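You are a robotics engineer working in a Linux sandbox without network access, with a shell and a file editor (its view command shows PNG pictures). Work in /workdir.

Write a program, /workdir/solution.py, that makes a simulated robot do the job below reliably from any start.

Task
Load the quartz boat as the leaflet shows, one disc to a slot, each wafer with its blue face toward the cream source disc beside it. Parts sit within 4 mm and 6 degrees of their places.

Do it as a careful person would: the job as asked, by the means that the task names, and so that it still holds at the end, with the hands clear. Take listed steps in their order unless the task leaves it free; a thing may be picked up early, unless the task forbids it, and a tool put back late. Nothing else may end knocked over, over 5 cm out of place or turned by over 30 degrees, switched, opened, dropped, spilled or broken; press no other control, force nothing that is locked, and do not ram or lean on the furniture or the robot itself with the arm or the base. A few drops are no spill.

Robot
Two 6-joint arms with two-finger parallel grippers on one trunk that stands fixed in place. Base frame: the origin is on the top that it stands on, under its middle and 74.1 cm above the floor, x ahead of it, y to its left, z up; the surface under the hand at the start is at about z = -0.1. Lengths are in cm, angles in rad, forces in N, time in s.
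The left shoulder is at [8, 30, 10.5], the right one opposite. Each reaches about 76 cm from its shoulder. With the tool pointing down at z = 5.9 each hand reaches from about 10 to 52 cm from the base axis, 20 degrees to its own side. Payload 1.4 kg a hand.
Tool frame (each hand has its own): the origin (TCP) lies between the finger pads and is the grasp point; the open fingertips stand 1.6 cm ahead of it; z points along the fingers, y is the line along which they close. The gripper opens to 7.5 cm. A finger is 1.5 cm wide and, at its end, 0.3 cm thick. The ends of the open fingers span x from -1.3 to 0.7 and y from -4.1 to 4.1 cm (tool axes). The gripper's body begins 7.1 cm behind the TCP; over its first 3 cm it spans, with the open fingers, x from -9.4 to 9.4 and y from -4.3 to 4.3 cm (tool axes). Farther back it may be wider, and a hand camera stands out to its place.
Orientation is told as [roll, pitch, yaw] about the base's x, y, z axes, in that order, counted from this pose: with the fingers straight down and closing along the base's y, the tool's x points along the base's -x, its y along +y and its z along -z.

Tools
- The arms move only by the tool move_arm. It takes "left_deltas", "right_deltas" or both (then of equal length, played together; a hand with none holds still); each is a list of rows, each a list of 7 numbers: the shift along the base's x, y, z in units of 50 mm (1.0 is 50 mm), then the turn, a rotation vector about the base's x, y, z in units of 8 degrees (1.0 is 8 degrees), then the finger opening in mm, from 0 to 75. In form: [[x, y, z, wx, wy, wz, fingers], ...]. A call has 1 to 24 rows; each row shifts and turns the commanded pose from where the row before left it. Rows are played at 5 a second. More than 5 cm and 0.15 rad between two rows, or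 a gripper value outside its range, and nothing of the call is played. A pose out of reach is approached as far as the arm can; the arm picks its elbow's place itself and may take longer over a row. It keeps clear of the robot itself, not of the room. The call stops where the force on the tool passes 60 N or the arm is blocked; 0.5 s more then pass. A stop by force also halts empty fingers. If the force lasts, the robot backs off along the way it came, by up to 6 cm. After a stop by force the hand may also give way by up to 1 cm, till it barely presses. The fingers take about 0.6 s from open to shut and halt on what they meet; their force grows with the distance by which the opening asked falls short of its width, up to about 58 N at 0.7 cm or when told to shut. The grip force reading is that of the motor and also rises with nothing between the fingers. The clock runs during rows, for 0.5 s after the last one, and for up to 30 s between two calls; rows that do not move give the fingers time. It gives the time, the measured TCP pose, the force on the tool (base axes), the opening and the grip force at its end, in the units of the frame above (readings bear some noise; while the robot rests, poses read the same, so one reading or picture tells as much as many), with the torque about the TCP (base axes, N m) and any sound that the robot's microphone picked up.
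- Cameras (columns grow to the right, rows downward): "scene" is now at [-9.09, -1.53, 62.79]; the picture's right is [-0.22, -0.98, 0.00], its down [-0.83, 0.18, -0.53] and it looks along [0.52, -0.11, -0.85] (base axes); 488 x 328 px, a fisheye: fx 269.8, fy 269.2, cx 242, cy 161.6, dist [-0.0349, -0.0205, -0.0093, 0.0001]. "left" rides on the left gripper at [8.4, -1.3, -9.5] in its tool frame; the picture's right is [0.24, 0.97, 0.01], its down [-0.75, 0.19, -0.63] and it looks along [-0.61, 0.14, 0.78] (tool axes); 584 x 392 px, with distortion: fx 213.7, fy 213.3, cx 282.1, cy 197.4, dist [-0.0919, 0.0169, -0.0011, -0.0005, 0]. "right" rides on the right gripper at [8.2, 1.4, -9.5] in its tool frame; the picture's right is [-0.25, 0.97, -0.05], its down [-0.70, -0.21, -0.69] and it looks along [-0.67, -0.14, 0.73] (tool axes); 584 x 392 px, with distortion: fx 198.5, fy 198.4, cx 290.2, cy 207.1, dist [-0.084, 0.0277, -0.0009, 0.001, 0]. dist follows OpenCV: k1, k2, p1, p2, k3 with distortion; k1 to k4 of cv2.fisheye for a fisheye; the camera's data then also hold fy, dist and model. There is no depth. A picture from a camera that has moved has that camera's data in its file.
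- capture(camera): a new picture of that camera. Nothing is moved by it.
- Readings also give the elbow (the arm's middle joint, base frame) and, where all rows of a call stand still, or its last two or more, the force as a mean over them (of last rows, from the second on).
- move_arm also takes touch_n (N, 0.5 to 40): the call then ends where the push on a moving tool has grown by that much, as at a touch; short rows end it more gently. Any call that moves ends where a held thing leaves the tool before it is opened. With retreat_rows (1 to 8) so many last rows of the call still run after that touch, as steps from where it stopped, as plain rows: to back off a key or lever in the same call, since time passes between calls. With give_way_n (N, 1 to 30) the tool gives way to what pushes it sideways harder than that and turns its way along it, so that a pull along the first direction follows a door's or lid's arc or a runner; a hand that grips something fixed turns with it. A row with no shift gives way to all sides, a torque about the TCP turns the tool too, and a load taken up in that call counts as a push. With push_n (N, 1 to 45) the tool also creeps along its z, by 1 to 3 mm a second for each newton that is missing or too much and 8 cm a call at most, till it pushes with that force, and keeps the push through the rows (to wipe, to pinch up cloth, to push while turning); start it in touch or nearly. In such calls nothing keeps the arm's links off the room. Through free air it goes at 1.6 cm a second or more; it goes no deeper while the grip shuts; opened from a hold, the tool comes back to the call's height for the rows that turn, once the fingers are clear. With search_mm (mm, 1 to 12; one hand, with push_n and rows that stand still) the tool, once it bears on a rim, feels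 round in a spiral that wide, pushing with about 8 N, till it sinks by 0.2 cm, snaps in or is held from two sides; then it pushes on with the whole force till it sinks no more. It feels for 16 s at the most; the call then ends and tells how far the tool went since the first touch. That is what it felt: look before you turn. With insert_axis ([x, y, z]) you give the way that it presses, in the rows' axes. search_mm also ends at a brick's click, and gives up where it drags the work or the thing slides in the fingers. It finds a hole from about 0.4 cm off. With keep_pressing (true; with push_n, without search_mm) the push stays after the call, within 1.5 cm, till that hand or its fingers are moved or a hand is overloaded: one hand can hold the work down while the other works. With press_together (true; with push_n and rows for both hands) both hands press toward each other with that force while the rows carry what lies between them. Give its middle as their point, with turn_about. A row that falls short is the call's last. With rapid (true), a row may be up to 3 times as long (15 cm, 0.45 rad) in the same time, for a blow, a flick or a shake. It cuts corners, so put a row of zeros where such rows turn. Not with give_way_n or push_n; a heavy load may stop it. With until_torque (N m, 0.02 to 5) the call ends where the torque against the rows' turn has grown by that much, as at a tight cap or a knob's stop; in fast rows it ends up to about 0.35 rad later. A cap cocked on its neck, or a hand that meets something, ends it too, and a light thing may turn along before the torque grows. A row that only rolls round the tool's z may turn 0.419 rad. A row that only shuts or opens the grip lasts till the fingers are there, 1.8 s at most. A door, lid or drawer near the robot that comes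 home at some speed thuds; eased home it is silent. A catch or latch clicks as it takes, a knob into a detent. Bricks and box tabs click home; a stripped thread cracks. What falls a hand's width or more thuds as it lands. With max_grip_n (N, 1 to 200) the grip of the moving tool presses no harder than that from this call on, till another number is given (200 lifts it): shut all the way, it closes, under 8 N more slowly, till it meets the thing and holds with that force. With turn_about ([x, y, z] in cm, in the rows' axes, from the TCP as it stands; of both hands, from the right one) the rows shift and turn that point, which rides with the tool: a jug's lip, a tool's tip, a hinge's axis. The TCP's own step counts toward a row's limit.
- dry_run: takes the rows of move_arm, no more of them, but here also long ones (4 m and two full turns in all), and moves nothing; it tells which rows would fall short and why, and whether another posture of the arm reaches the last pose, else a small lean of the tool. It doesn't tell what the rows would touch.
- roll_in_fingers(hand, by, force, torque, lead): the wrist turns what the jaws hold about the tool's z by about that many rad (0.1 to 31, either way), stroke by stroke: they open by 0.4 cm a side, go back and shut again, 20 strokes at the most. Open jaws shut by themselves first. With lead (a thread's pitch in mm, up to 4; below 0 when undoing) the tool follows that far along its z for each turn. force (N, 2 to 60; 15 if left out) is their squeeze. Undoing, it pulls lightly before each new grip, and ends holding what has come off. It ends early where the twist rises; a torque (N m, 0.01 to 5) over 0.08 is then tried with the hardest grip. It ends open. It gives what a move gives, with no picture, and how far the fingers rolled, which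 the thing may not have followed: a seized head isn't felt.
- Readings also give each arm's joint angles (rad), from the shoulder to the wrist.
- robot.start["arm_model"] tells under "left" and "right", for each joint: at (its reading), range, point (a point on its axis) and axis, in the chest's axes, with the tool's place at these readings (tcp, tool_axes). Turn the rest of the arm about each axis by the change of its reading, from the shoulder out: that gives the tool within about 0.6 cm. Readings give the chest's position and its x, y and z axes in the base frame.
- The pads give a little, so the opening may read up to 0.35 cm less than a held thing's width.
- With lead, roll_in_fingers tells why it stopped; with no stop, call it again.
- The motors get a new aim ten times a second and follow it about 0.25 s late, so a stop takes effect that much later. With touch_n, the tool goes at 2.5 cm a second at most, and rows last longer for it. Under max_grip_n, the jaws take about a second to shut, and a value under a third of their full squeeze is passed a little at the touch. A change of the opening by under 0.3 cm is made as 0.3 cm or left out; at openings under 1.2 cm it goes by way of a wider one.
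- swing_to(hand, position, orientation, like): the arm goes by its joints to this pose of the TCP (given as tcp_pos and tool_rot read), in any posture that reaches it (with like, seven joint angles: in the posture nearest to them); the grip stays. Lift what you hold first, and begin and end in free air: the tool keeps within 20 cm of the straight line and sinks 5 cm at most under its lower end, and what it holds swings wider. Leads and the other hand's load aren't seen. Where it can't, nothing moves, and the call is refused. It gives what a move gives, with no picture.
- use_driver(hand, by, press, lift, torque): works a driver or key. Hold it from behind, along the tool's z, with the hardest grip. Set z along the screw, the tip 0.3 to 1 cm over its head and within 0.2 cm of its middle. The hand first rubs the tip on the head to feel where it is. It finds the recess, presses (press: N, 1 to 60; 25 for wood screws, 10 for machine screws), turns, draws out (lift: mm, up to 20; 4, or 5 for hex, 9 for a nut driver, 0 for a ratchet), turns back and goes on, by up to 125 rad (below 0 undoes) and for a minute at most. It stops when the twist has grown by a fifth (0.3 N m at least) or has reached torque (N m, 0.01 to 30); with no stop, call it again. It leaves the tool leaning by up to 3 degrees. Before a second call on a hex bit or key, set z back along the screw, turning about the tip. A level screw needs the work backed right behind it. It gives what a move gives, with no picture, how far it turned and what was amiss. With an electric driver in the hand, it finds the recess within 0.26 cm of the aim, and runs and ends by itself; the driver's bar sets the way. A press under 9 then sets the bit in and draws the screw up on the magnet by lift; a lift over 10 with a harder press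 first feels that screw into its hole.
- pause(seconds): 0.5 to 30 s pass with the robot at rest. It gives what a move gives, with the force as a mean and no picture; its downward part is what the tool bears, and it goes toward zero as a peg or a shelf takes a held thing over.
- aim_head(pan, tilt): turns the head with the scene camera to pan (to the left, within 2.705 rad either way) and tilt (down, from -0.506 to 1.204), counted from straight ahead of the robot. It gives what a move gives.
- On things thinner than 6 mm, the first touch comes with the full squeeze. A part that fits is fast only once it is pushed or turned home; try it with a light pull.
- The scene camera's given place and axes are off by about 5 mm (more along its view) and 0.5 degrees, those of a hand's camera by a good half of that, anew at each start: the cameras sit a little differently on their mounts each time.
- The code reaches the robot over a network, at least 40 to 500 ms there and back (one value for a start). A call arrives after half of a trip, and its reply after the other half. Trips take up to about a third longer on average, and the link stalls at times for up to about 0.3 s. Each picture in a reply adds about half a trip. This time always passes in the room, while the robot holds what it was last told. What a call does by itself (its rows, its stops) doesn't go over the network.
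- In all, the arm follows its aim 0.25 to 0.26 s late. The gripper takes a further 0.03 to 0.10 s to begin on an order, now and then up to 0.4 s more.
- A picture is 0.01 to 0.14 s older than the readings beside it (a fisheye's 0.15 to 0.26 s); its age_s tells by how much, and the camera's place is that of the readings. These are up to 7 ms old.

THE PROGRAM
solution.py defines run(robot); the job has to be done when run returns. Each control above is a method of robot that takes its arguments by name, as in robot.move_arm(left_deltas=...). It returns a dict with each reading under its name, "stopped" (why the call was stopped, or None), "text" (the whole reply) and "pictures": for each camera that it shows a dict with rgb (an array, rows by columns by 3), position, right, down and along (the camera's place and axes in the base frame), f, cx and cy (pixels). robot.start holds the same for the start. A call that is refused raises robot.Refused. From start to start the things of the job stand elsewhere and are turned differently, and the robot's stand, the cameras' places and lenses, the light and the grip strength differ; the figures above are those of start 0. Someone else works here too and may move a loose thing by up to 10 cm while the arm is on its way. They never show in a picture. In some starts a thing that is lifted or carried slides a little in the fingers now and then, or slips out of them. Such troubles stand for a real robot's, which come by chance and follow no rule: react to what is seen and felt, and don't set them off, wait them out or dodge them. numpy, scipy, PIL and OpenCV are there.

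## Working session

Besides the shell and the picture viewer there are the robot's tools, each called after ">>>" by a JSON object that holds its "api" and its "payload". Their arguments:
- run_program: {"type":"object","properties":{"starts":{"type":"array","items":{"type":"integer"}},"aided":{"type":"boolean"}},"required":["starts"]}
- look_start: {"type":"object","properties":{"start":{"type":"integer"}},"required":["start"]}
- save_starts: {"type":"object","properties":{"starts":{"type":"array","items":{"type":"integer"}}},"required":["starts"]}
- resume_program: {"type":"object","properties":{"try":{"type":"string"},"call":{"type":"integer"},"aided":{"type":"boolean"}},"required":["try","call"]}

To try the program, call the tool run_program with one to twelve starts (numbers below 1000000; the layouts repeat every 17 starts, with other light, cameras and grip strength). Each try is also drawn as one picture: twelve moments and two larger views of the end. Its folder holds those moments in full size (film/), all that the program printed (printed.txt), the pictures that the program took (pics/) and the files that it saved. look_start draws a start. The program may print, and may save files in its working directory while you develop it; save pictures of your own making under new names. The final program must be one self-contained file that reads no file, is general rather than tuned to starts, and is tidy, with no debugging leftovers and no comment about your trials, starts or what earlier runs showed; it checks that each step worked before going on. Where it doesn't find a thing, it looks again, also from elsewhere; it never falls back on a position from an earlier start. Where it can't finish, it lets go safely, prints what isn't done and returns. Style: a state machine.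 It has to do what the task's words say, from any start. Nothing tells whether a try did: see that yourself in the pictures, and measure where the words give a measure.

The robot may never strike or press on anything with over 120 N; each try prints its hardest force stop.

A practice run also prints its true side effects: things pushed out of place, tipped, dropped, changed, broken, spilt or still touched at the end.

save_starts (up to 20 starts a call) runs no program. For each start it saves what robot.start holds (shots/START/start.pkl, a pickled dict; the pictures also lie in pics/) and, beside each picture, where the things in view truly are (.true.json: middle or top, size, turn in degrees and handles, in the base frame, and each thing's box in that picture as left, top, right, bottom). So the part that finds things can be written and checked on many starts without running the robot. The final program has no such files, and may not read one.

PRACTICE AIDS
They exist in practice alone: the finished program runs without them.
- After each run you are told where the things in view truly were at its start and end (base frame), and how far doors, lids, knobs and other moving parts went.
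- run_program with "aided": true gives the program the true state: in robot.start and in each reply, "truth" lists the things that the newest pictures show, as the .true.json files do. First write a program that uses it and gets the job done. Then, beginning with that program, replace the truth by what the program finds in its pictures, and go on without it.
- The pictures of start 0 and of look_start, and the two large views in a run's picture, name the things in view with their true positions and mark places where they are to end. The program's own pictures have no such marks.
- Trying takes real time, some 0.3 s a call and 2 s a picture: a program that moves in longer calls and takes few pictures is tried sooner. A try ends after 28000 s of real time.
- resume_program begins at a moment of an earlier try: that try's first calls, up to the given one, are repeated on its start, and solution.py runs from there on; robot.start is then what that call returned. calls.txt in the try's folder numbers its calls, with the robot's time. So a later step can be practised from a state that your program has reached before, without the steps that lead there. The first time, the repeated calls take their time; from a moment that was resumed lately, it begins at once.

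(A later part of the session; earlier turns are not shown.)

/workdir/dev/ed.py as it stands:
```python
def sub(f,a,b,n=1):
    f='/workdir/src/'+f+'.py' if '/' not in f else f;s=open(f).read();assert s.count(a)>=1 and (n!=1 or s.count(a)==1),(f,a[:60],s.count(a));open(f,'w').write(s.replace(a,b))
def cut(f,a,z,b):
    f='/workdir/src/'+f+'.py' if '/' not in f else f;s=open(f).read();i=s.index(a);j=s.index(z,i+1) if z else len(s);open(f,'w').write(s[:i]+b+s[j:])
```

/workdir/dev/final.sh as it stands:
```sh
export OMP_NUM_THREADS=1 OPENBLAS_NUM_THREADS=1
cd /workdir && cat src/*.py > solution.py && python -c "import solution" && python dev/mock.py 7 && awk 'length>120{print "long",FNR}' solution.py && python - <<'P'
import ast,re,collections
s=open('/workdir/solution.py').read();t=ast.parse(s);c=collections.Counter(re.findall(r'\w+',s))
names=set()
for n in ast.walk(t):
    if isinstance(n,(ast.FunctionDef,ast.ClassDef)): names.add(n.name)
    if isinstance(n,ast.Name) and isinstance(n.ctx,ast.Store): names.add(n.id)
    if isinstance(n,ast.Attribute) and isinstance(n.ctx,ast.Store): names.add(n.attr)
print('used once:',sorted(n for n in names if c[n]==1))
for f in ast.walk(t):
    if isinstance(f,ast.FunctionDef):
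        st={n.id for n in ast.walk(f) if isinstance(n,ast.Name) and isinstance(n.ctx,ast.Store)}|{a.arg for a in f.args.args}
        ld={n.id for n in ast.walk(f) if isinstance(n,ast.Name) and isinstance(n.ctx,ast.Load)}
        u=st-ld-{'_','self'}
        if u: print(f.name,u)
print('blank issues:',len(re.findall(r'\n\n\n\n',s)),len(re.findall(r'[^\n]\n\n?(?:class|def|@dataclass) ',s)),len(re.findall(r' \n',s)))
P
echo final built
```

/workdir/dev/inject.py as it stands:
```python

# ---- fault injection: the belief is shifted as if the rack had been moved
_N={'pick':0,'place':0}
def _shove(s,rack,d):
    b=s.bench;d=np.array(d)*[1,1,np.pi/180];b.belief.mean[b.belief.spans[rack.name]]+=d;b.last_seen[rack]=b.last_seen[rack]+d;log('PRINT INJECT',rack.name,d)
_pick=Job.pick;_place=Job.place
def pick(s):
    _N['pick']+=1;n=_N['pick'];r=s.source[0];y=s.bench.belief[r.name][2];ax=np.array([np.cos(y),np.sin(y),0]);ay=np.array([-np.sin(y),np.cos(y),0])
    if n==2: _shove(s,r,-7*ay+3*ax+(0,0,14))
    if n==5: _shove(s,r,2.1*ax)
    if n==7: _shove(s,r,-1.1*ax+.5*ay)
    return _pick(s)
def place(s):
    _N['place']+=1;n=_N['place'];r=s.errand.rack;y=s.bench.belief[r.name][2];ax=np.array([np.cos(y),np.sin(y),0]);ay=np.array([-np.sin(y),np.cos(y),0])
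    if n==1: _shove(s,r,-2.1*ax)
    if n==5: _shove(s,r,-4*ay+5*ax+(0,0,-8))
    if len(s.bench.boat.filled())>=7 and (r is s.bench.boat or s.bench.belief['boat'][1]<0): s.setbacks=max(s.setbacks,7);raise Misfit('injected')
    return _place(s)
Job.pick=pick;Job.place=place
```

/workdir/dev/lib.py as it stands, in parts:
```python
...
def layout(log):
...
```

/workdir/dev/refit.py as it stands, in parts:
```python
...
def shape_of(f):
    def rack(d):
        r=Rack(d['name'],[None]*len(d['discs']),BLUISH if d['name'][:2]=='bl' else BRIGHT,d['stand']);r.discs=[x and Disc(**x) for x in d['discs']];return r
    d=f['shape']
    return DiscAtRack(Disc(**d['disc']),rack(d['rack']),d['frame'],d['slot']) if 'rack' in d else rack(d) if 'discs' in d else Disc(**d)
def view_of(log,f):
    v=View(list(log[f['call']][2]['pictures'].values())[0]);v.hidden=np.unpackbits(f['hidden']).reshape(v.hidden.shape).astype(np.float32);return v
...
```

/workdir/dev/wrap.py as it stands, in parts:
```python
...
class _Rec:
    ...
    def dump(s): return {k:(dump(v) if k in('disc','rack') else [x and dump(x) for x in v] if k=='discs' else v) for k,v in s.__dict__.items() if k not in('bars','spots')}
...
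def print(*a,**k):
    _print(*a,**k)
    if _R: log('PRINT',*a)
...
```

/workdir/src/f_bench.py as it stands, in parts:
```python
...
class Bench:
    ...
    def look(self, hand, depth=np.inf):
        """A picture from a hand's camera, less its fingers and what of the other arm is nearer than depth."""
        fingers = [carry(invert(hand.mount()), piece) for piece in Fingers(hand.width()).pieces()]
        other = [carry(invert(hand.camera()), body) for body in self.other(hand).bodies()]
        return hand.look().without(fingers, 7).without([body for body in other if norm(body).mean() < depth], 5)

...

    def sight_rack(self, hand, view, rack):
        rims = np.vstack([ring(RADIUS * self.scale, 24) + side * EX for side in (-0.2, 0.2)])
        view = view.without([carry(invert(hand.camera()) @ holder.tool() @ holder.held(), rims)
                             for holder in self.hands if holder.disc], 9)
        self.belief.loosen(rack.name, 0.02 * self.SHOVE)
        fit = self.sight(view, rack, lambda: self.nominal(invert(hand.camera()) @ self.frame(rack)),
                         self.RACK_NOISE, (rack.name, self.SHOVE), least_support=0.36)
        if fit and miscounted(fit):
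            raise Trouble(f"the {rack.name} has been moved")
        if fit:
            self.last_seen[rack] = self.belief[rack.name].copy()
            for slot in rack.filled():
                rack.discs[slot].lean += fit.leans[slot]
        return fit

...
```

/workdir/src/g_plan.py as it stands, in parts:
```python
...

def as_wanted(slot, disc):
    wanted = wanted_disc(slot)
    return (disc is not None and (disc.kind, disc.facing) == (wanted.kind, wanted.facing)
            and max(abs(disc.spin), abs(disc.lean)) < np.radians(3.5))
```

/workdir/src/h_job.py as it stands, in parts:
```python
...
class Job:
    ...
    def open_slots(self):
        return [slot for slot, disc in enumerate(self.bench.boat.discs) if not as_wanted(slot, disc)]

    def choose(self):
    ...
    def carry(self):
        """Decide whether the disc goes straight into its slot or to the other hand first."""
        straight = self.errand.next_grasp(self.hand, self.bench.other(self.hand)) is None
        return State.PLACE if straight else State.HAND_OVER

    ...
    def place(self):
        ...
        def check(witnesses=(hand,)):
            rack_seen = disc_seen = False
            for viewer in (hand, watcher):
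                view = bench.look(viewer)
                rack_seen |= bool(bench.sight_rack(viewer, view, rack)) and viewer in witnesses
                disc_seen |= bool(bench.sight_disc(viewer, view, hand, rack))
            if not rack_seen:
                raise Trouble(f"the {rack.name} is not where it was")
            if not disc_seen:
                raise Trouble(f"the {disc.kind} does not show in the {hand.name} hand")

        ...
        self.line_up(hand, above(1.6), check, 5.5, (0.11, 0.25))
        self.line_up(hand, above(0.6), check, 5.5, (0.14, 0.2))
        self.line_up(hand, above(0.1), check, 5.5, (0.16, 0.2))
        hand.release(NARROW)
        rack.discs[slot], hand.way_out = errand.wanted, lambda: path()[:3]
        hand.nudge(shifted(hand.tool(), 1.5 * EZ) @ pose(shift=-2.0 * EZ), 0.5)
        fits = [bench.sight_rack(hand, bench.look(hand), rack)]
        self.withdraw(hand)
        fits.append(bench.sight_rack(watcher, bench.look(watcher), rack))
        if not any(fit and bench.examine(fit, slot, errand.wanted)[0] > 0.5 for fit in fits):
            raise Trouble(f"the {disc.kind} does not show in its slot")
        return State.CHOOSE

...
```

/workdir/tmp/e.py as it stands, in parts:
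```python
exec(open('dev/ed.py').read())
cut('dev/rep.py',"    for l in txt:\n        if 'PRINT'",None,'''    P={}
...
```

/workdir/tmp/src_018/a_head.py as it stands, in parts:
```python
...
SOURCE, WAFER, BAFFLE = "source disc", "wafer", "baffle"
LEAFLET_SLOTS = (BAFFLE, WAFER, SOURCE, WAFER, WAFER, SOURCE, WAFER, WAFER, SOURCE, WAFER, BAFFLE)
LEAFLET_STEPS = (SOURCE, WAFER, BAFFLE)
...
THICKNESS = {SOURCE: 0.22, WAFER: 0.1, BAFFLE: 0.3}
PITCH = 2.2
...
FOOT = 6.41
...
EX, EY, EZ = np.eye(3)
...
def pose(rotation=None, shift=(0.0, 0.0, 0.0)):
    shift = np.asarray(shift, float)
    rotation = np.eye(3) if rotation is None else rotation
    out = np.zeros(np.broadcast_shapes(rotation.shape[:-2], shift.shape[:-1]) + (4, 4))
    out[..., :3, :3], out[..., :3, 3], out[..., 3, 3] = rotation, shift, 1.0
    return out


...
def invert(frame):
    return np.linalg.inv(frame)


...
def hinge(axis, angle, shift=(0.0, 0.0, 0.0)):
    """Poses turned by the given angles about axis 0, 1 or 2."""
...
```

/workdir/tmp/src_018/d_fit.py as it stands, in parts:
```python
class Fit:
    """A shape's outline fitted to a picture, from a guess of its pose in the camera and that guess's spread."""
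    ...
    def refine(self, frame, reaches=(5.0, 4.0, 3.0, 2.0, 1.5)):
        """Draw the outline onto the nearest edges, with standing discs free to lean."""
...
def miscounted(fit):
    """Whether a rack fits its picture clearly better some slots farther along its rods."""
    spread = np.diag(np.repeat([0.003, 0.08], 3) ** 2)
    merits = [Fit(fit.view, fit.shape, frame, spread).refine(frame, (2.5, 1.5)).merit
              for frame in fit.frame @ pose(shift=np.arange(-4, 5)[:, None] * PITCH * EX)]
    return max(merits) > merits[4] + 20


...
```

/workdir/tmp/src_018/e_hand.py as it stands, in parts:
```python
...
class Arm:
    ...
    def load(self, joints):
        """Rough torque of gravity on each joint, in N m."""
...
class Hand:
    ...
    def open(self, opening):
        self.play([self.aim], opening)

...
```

View /workdir/tmp/a.png

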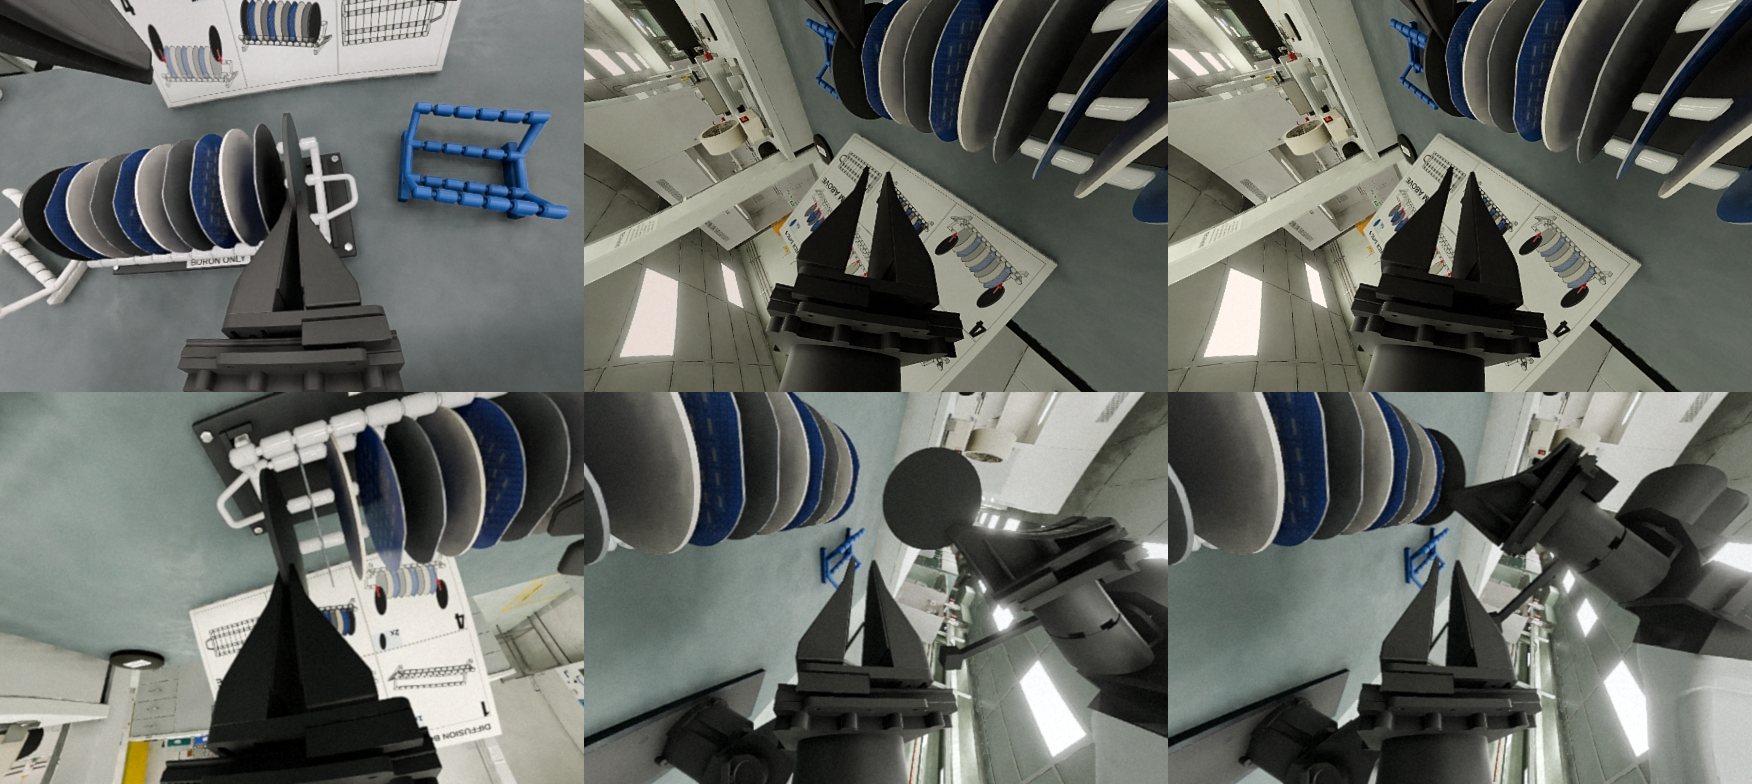

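```bash
cd /workdir && ls dev; grep -l "PITCH" dev/t_*.py; cat dev/t_alias.py 2>/dev/null
```

```text
ba.py
blue.py
build.sh
cal.py
ed.py
final.sh
finger.py
fit5.py
geo.py
grips.py
grips2.py
held.py
inject.py
jumps.py
l.sh
lag.py
leaf.py
lib.py
mock.py
mock_extra.py
reach.py
refit.py
rep.py
show.py
spin.py
survey.py
t_35.py
t_alias.py
t_cas.py
t_ekf.py
t_exam.py
t_feas.py
t_held.py
t_insp.py
t_lay.py
t_lay2.py
t_plan.py
t_probe.py
t_rect.py
t_ref2.py
t_refind.py
t_riv.py
t_scene.py
t_slip.py
t_spinhist.py
t_sup.py
t_true.py
track.py
watch.py
wrap.py
x_scene.py
dev/t_alias.py
dev/t_insp.py
dev/t_spinhist.py
exec(open('dev/refit.py').read().split("if __name__")[0])
for run in sys.argv[1:]:
    log=load(run);F=pickle.load(open(glob.glob(f'runs/{run}')[0]+'/fits.pkl','rb'));best={}
    inj=[int(l.split()[0]) for l in open(glob.glob(f'runs/{run}')[0]+'/log.txt') if 'INJECT' in l]
    for f in F:
        if f['name'] in THICKNESS or f['name']=='fingers' or f['support']<.42: continue
        if f['call'] not in best or f['merit']>best[f['call']]['merit']+8: best[f['call']]=f
    R=[];t0=time.time()
    for c,f in best.items():
        if inj and not any(0<c-i<10 for i in inj): continue
        v=view_of(log,f);sh=shape_of(f);S=np.diag(np.repeat([.003,.08],3)**2)
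        m=[Fit(v,sh,fr,S).refine(fr,(2.5,1.5)) for fr in f['frame']@pose(shift=np.arange(-2,3)[:,None]*PITCH*EX)];k=max((0,1,3,4),key=lambda i:m[i].merit)
        R.append((round(m[k].merit-m[2].merit),round(m[2].merit),round(m[k].support-m[2].support,2),c,k-2))
    print(run,len(R),round(time.time()-t0),*[' '.join(map(str,r))+' |' for r in (R if inj else sorted(R)[-5:])])
```

```bash
cd /workdir && cat dev/refit.py | head -30; tail -3 solution.py | cut -c1-120; diff <(cat src/*.py) tmp/solution_019.py && echo src==019
```

```text
exec(open('dev/lib.py').read())
def shape_of(f):
    def rack(d):
        r=Rack(d['name'],[None]*len(d['discs']),BLUISH if d['name'][:2]=='bl' else BRIGHT,d['stand']);r.discs=[x and Disc(**x) for x in d['discs']];return r
    d=f['shape']
    return DiscAtRack(Disc(**d['disc']),rack(d['rack']),d['frame'],d['slot']) if 'rack' in d else rack(d) if 'discs' in d else Disc(**d)
def view_of(log,f):
    v=View(list(log[f['call']][2]['pictures'].values())[0]);v.hidden=np.unpackbits(f['hidden']).reshape(v.hidden.shape).astype(np.float32);return v
if __name__=='__main__':
  for run in sys.argv[1:]:
    log=load(run);F=pickle.load(open(glob.glob(f'runs/{run}')[0]+'/fits.pkl','rb'));S={}
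    for f in F:
        if f['name']=='fingers': continue
        v=view_of(log,f);sh=shape_of(f);g=locate(v,sh,f['guesses'],f['spread'])
        off=pose(shift=(.8,0,0)) if f['name'] in THICKNESS else twist([0,0,.1,1.1,1.5,0])
        b=locate(v,sh,[f['guesses'][0]@off],f['spread'])
        S.setdefault(f['name'],[]).append((f['call'],f['support'],g.support,g.count,b.support,v.grain))
    for k,a in S.items():
        a=np.array(a);p=lambda c:np.percentile(a[:,c],[0,10,50,90,100]);print(k,len(a),'old',p(1)[:3],'new',p(2)[:3],'n',p(3)[:3],'false',p(4)[2:],'worst',a[a[:,2].argsort()[:3],0],'grain',p(5)[2])
    finally:
        log('cpu',_time.process_time()-t0)
        _pk.dump(_R.log,open('log.pkl','wb'));_pk.dump(_F,open('fits.pkl','wb'));open('log.txt','w').write('\n'.join(_L)
src==019
```

```bash
cd /workdir && export OMP_NUM_THREADS=1 OPENBLAS_NUM_THREADS=1 && cat > dev/t_alias2.py <<'E'
exec(open('dev/refit.py').read().split("if __name__")[0])
R=[]
for run in sys.argv[2:]:
    log=load(run);d=glob.glob(f'runs/{run}')[0];F=pickle.load(open(d+'/fits.pkl','rb'));best={};st={}
    for l in open(d+'/log.txt'):
        w=l.split()
        if len(w)>2 and w[1]=='==': st[int(w[0])]=(w[2],w[3] if len(w)>3 else '')
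    for f in F:
        if f['name'] in THICKNESS or f['name']=='fingers' or f['support']<.36: continue
        if f['call'] not in best or f['merit']>best[f['call']]['merit']+8: best[f['call']]=f
    for c,f in best.items():
        s_,h=st[max(k for k in st if k<c)];role=s_[:4].lower()+('' if not h else '.own' if h==log[c][1]['camera'] else '.oth')
        v=view_of(log,f);sh=shape_of(f);S=np.diag(np.repeat([.003,.08],3)**2)
        m=[Fit(v,sh,fr,S).refine(fr,(2.5,1.5)) for fr in f['frame']@pose(shift=np.arange(-4,5)[:,None]*PITCH*EX)]
        R.append((run,c,role,f['name'],np.array([[x.merit,x.support,x.count] for x in m])))
pickle.dump(R,open(f'tmp/alias{sys.argv[1]}.pkl','wb'))
E
(python dev/t_alias2.py 0 020_start1701 020_start1707 018_start5 018_start47 & python dev/t_alias2.py 1 020_start1702 020_start1708 018_start34 018_start38; wait) 2>&1 | tail; python - <<'E'
import pickle,numpy as np
np.set_printoptions(suppress=True,linewidth=200,precision=2)
R=pickle.load(open('tmp/alias0.pkl','rb'))+pickle.load(open('tmp/alias1.pkl','rb'))
for role in sorted({r[2] for r in R}):
    A=np.array([r[4] for r in R if r[2]==role]);M,S=A[...,0],A[...,1];o=[0,1,2,3,5,6,7,8]
    g=(M[:,o]-M[:,4:5]);s=(S[:,o]-S[:,4:5])
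    print(role,len(A),'false merit gain top',np.sort(g.max(1))[-4:],'support gain top',np.sort(s.max(1))[-4:])
    for a,b in((20,-1),(20,.05),(20,.08),(15,.06),(30,-1),(10,.08)):
        print('    ',a,b,'false',((g>a)&(s>b)).any(1).sum(),'detect',((-g>a)&(-s>b)).mean(0))
E
```

```text
iden 80 false merit gain top [-22.21 -20.55 -20.04 -13.67] support gain top [-0.07 -0.07 -0.07 -0.05]
     20 -1 false 0 detect [1.   1.   1.   0.99 1.   1.   1.   1.  ]
     20 0.05 false 0 detect [1.   1.   1.   0.99 0.99 1.   1.   1.  ]
     20 0.08 false 0 detect [1.   1.   1.   0.96 0.94 1.   1.   1.  ]
     15 0.06 false 0 detect [1.   1.   1.   0.99 0.99 1.   1.   1.  ]
     30 -1 false 0 detect [1.   1.   1.   0.93 0.95 1.   1.   1.  ]
     10 0.08 false 0 detect [1.   1.   1.   0.96 0.94 1.   1.   1.  ]
insp 104 false merit gain top [-18.02 -13.95  -5.6   -3.42] support gain top [-0.04 -0.03 -0.01 -0.  ]
     20 -1 false 0 detect [1.   1.   1.   0.99 0.96 1.   0.99 1.  ]
     20 0.05 false 0 detect [1.   1.   1.   0.98 0.95 0.99 0.99 1.  ]
     20 0.08 false 0 detect [1.   0.99 0.96 0.92 0.92 0.95 0.98 1.  ]
     15 0.06 false 0 detect [1.   1.   1.   0.97 0.94 0.99 0.99 1.  ]
     30 -1 false 0 detect [1.   1.   1.   0.96 0.94 0.95 0.98 1.  ]
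     10 0.08 false 0 detect [1.   0.99 0.96 0.92 0.92 0.95 0.98 1.  ]
pick.own 299 false merit gain top [-17.5  -16.45 -13.62 -12.92] support gain top [-0.06 -0.06 -0.05 -0.04]
     20 -1 false 0 detect [1.   1.   1.   0.98 0.99 1.   1.   1.  ]
     20 0.05 false 0 detect [1.   1.   1.   0.98 0.99 1.   1.   1.  ]
     20 0.08 false 0 detect [1.   1.   1.   0.97 0.97 0.99 1.   1.  ]
     15 0.06 false 0 detect [1.   1.   1.   0.99 0.99 1.   1.   1.  ]
     30 -1 false 0 detect [1.   1.   1.   0.95 0.94 1.   1.   1.  ]
     10 0.08 false 0 detect [1.   1.   1.   0.98 0.97 0.99 1.   1.  ]
plac.oth 494 false merit gain top [5.72 7.57 8.55 9.  ] support gain top [0.07 0.07 0.07 0.11]
     20 -1 false 0 detect [0.99 0.94 0.94 0.92 0.91 0.94 0.91 0.98]
     20 0.05 false 0 detect [0.99 0.93 0.94 0.92 0.9  0.94 0.9  0.98]
     20 0.08 false 0 detect [0.99 0.91 0.93 0.92 0.9  0.94 0.89 0.98]
     15 0.06 false 0 detect [1.   0.94 0.95 0.94 0.93 0.94 0.92 0.99]
     30 -1 false 0 detect [0.95 0.87 0.88 0.82 0.84 0.88 0.85 0.95]
     10 0.08 false 0 detect [1.   0.93 0.95 0.95 0.93 0.94 0.91 0.99]
plac.own 494 false merit gain top [-5.2  -5.12 -2.64  6.71] support gain top [-0.02 -0.01 -0.01  0.05]
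     20 -1 false 0 detect [1.   0.99 1.   0.99 0.99 1.   0.99 1.  ]
     20 0.05 false 0 detect [1.   0.99 0.99 0.99 0.99 1.   0.97 1.  ]
     20 0.08 false 0 detect [1.   0.98 0.99 0.99 0.99 1.   0.96 1.  ]
     15 0.06 false 0 detect [1.   0.99 0.99 0.99 1.   1.   0.97 1.  ]
     30 -1 false 0 detect [0.99 0.98 0.99 0.99 0.99 0.99 0.97 1.  ]
     10 0.08 false 0 detect [1.   0.98 0.99 1.   1.   1.   0.96 1.  ]
surv 96 false merit gain top [-24.2  -23.51 -23.37 -19.46] support gain top [-0.06 -0.06 -0.05 -0.04]
     20 -1 false 0 detect [1.   1.   1.   1.   0.99 1.   1.   1.  ]
     20 0.05 false 0 detect [1.   1.   1.   1.   0.98 1.   1.   1.  ]
     20 0.08 false 0 detect [1.   1.   1.   0.98 0.95 0.99 1.   1.  ]
     15 0.06 false 0 detect [1.   1.   1.   0.99 0.98 0.99 1.   1.  ]
     30 -1 false 0 detect [1.   1.   1.   0.98 0.93 1.   1.   1.  ]
     10 0.08 false 0 detect [1.   1.   1.   0.98 0.96 0.99 1.   1.  ]
```

```bash
cd /workdir && export OMP_NUM_THREADS=1 OPENBLAS_NUM_THREADS=1 && cat dev/t_spinhist.py; cat > dev/t_rel.py <<'E'
exec(open('dev/lib.py').read())
def spin(t):
    a,b=t['size'][:2];h=t['foot_top_z'][1]-t['foot_top_z'][0];x=np.radians(np.arange(-2,40,.1));return np.degrees(x[abs(b*np.cos(x)+a*np.sin(x)-h).argmin()])
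rows=[]
for d in sorted(sum((glob.glob(f'runs/{r}') for r in sys.argv[1:]),[])):
    log=pickle.load(open(d+'/log.pkl','rb'));txt=open(d+'/log.txt').read().split('\n');L=layout(log);s=L['s']
    st=[(int(w[0]),w[2],w) for l in txt for w in [l.split()] if len(w)>2 and w[1]=='==']
    for (c,n,w),(c2,_,_) in zip(st,st[1:]):
        if n!='PLACE' or LEAFLET_SLOTS[int(w[-1])]!=WAFER: continue
        h,slot,g=w[3],int(w[-1]),int(w[4])
        rel=next((i for i in range(c+1,c2+1) if log[i][0]=='move_arm' and h+'_deltas' in log[i][1] and log[i][1][h+'_deltas'][0][6]>5),None)
        if rel is None: continue
        def at(rng):
            for i in rng:
                T=log[i][2].get('truth') or []
                b=[t for t in T if t['name']=='quartz boat']
                if not b or not log[i][2].get('pictures'): continue
                b=b[0];y=np.radians(b['yaw']);B=hinge(2,y,(b['centre'][0]-1.62*s*np.cos(y),b['centre'][1]-1.62*s*np.sin(y),b['foot_top_z'][0]+FOOT*s))
                for t in T:
                    if t['name']=='device wafer':
                        p=carry(invert(B),t['centre'])-[(slot-5)*PITCH*s,0,-.135]
                        if abs(p).max()<.9: return spin(t),p
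            return np.nan,np.full(3,np.nan)
        a,b,e=at(range(rel,rel-4,-1)),at(range(rel+1,rel+4)),at(range(c2,c2+60))
        off=[l for l in txt if l.split() and l.split()[0]==str(rel-1) and ' off ' in l]
        rows.append((e[0],f'{d[9:]} {rel} {h[0]} g{(g%72+36)%72*5-180} s{slot} spin {a[0]:.1f} {b[0]:.1f} {e[0]:.1f} before-after {a[1]-e[1]} {off[-1].split("] ",1)[1] if off else ""}'))
rows=[r for r in rows if np.isfinite(r[0])]
print(len(rows),np.percentile([r[0] for r in rows],[50,75,90,95]))
for r in sorted(rows,reverse=True)[:22]: print(r[1])
print()
for r in sorted(rows)[:8]: print(r[1])
E
python dev/t_rel.py '018*' '020*' '015*'
```

```text
exec(open('dev/lib.py').read())
def spin(t):
    a,b=t['size'][:2];h=t['foot_top_z'][1]-t['foot_top_z'][0];x=np.radians(np.arange(-2,40,.1));return np.degrees(x[abs(b*np.cos(x)+a*np.sin(x)-h).argmin()])
log=pickle.load(open(glob.glob('runs/'+sys.argv[1])[0]+'/log.pkl','rb'));L=layout(log);B=hinge(2,np.radians(L['boat'][2]),(*L['boat'][:2],L['z']+L['s']*(FOOT+PLATE)));last=None
for c,(n,k,o) in enumerate(log):
    for t in o.get('truth') or []:
        p=carry(invert(B),t['centre'])
        if 'device wafer'==t['name'] and abs(p[1])<3 and round(p[0]/PITCH/L['s'])+5==int(sys.argv[2]):
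            v=(round(spin(t),1),round(p[2],1))
            if v!=last: print(c,*v,p[:2].round(2),end=' | ')
            last=v
75 [0.6  1.2  3.   3.98]
start36 228 l g30 s1 spin 5.4 5.4 5.4 before-after [0.  0.  0.2] [0.15 0.28 0.13 0.02 0.02 0.04] lag 0.36 F 1
start1702 228 l g30 s1 spin 4.8 5.4 5.4 before-after [-0.1  -0.03  0.2 ] [ 0.01  0.65  0.16  0.06 -0.    0.09] lag 0.32 F 1
start1707 321 l g10 s7 spin 3.2 5.2 5.2 before-after [0.  0.  0.3] [ 0.03  0.4  -0.07  0.1   0.01 -0.02] lag 0.36 F 1
start5 321 l g25 s4 spin 1.2 4.4 4.4 before-after [0.  0.  0.3] [-0.2   0.77  0.1   0.14  0.01  0.07] lag 0.22 F 2
start47 456 r g-55 s3 spin 0.6 3.8 3.8 before-after [ 0.03 -0.1   0.3 ] [-0.26 -0.38 -0.04 -0.06  0.04 -0.01] lag 0.32 F 1
start1702 303 l g25 s7 spin 1.2 3.5 3.5 before-after [0.04 0.22 0.2 ] [ 0.07  0.2   0.14  0.15 -0.01  0.02] lag 0.37 F 2
start5 235 l g25 s1 spin 0.6 3.1 3.1 before-after [-0.01  0.1   0.2 ] [-0.08 -0.46  0.25  0.07  0.04  0.03] lag 0.18 F 2
start35 560 r g30 s4 spin 0.6 3.0 3.0 before-after [-0.09  0.05  0.2 ] [-0.18  0.26 -0.43  0.04  0.01 -0.01] lag 0.27 F 2
start1708 627 l g15 s1 spin 0.6 3.0 3.0 before-after [0.01 0.1  0.3 ] [-0.03  0.18 -0.17  0.09 -0.    0.05] lag 0.20 F 1
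start1708 500 l g30 s4 spin 1.2 3.0 3.0 before-after [-0.09  0.11  0.1 ] [-0.08  0.07 -0.06  0.04 -0.   -0.13] lag 0.44 F 8
start5 437 r g-55 s6 spin 0.6 2.5 2.5 before-after [ 0.  -0.1  0.2] [ 0.14  0.02 -0.03 -0.    0.01  0.05] lag 0.34 F 1
start47 297 l g30 s4 spin 0.6 2.5 2.5 before-after [ 0.03 -0.1   0.2 ] [ 0.07 -0.23  0.   -0.08  0.03  0.09] lag 0.31 F 5
start47 247 l g30 s1 spin 1.9 1.9 1.9 before-after [0.  0.  0.2] [-0.36 -0.28  0.45 -0.01 -0.02  0.01] lag 0.20 F 2
start35 281 r g-30 s3 spin 0.6 1.8 1.8 before-after [-0.04  0.14  0.2 ] [-0.05  0.04 -0.28  0.06 -0.01  0.01] lag 0.27 F 1
start34 431 l g-30 s3 spin 2.5 1.8 1.8 before-after [0.  0.  0.1] [ 0.16  0.07 -0.02  0.02  0.02 -0.04] lag 0.27 F 3
start1701 348 r g-30 s3 spin 0.6 1.8 1.8 before-after [-0.09  0.05  0.3 ] [-0.18 -0.08 -0.19  0.09 -0.02  0.08] lag 0.08 F 1
start1702 266 l g30 s4 spin 1.2 1.7 1.7 before-after [-0.03  0.1   0.2 ] [-0.16  0.1   0.25  0.06 -0.01  0.05] lag 0.43 F 2
start5 492 r g-55 s9 spin 0.6 1.2 1.2 before-after [0. 0. 0.] [-0.36  0.34  0.24  0.04 -0.03  0.05] lag 0.35 F 5
start5 379 r g-55 s3 spin 0.6 1.2 1.2 before-after [0.1 0.  0.3] [ 0.02  0.25 -0.02  0.12  0.05  0.01] lag 0.51 F 1
start5 281 l g30 s7 spin 1.2 1.2 1.2 before-after [0.  0.  0.3] [-0.09  0.19  0.29  0.12 -0.03  0.05] lag 0.28 F 4
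start47 339 l g30 s7 spin 1.2 1.2 1.2 before-after [ 0.03 -0.1   0.2 ] [-0.1   0.24 -0.14  0.02  0.01  0.07] lag 0.20 F 1
start38 416 l g15 s1 spin 1.8 1.2 1.2 before-after [0.  0.  0.2] [0.08 0.05 0.15 0.04 0.01 0.06] lag 0.18 F 1

start34 603 l g45 s7 spin 0.0 -0.6 -0.6 before-after [0.  0.  0.2] [-0.26  0.08 -0.18  0.04 -0.03 -0.06] lag 0.33 F 1
start1701 533 r g30 s4 spin 0.6 0.0 0.0 before-after [0.  0.  0.2] [-0.06 -0.4  -0.38 -0.04  0.02  0.03] lag 0.21 F 1
start1707 237 l g10 s4 spin 1.9 0.0 0.0 before-after [ 0.1  -0.01  0.3 ] [ 0.03 -0.18  0.07 -0.    0.01  0.08] lag 0.30 F 1
start1707 278 l g10 s1 spin 0.6 0.0 0.0 before-after [0.01 0.1  0.3 ] [ 0.13  0.12  0.26  0.06 -0.01  0.04] lag 0.39 F 1
start1707 406 l g-15 s9 spin 0.6 0.0 0.0 before-after [0.  0.  0.3] [-0.19  0.05  0.07  0.08 -0.02  0.08] lag 0.36 F 2
start34 283 l g-30 s3 spin 0.0 0.0 0.0 before-after [0.  0.  0.2] [ 0.01  0.51 -0.04  0.06 -0.03  0.08] lag 0.25 F 2
start34 356 l g-60 s9 spin 1.2 0.0 0.0 before-after [0.02 0.1  0.  ] [ 0.23  0.25  0.04  0.03  0.04 -0.07] lag 0.13 F 1
start34 499 l g20 s4 spin 1.8 0.0 0.0 before-after [0.02 0.1  0.1 ] [ 0.11 -0.4  -0.14 -0.   -0.03  0.03] lag 0.42 F 3
```

```bash
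cd /workdir && export OMP_NUM_THREADS=1 OPENBLAS_NUM_THREADS=1 && python - <<'E'
exec(open('dev/ed.py').read())
sub('f_bench','''    def sight_rack(self, hand, view, rack):
''','''    def sight_rack(self, hand, view, rack, end_on=False):
        """Measure where a rack stands; a view from its end cannot tell one slot from the next."""
''')
sub('f_bench','if fit and miscounted(fit):','if fit and not end_on and miscounted(fit):')
sub('h_job','''                rack_seen |= bool(bench.sight_rack(viewer, view, rack)) and viewer in witnesses
''','''                fit = bench.sight_rack(viewer, view, rack, end_on=viewer is watcher)
                rack_seen |= bool(fit) and viewer in witnesses
''')
sub('h_job','fits.append(bench.sight_rack(watcher, bench.look(watcher), rack))','fits.append(bench.sight_rack(watcher, bench.look(watcher), rack, end_on=True))')
sub('g_plan','''def as_wanted(slot, disc):
''','''def as_wanted(slot, disc, slack):
''')
sub('g_plan','< np.radians(3.5))','< slack)')
sub('h_job','''        return [slot for slot, disc in enumerate(self.bench.boat.discs) if not as_wanted(slot, disc)]
''','''        """The boat's slots that are not as the leaflet shows; discs that have passed inspection get more slack."""
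        slack = {kind: np.radians(5.0 if step < self.step else 3.5) for step, kind in enumerate(LEAFLET_STEPS)}
        return [slot for slot, disc in enumerate(self.bench.boat.discs)
                if not as_wanted(slot, disc, slack[LEAFLET_SLOTS[slot]])]
''')
E
grep -n "as_wanted\|sight_rack" src/*.py dev/mock*.py dev/wrap.py dev/inject.py | cut -c1-170; sh dev/final.sh
```

```text
src/f_bench.py:147:    def sight_rack(self, hand, view, rack, end_on=False):
src/g_plan.py:209:def as_wanted(slot, disc, slack):
src/h_job.py:98:                boat_seen += bool(bench.sight_rack(hand, view, boat))
src/h_job.py:132:                fit = bench.sight_rack(hand, bench.look(hand), rack)
src/h_job.py:143:                if not as_wanted(slot, disc, slack[LEAFLET_SLOTS[slot]])]
src/h_job.py:206:            if not bench.sight_rack(hand, bench.look(hand), rack):
src/h_job.py:283:                fit = bench.sight_rack(viewer, view, rack, end_on=viewer is watcher)
src/h_job.py:303:        fits = [bench.sight_rack(hand, bench.look(hand), rack)]
src/h_job.py:305:        fits.append(bench.sight_rack(watcher, bench.look(watcher), rack, end_on=True))
The boat is loaded as the leaflet shows.
7 11 871 298 201 (0.11, 2) 35 [ 0.75  0.5  25.94] [ 0.87  0.5  25.94]
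used once: ['__getitem__']
strokes {'eye'}
blank issues: 0 7 0
final built
```

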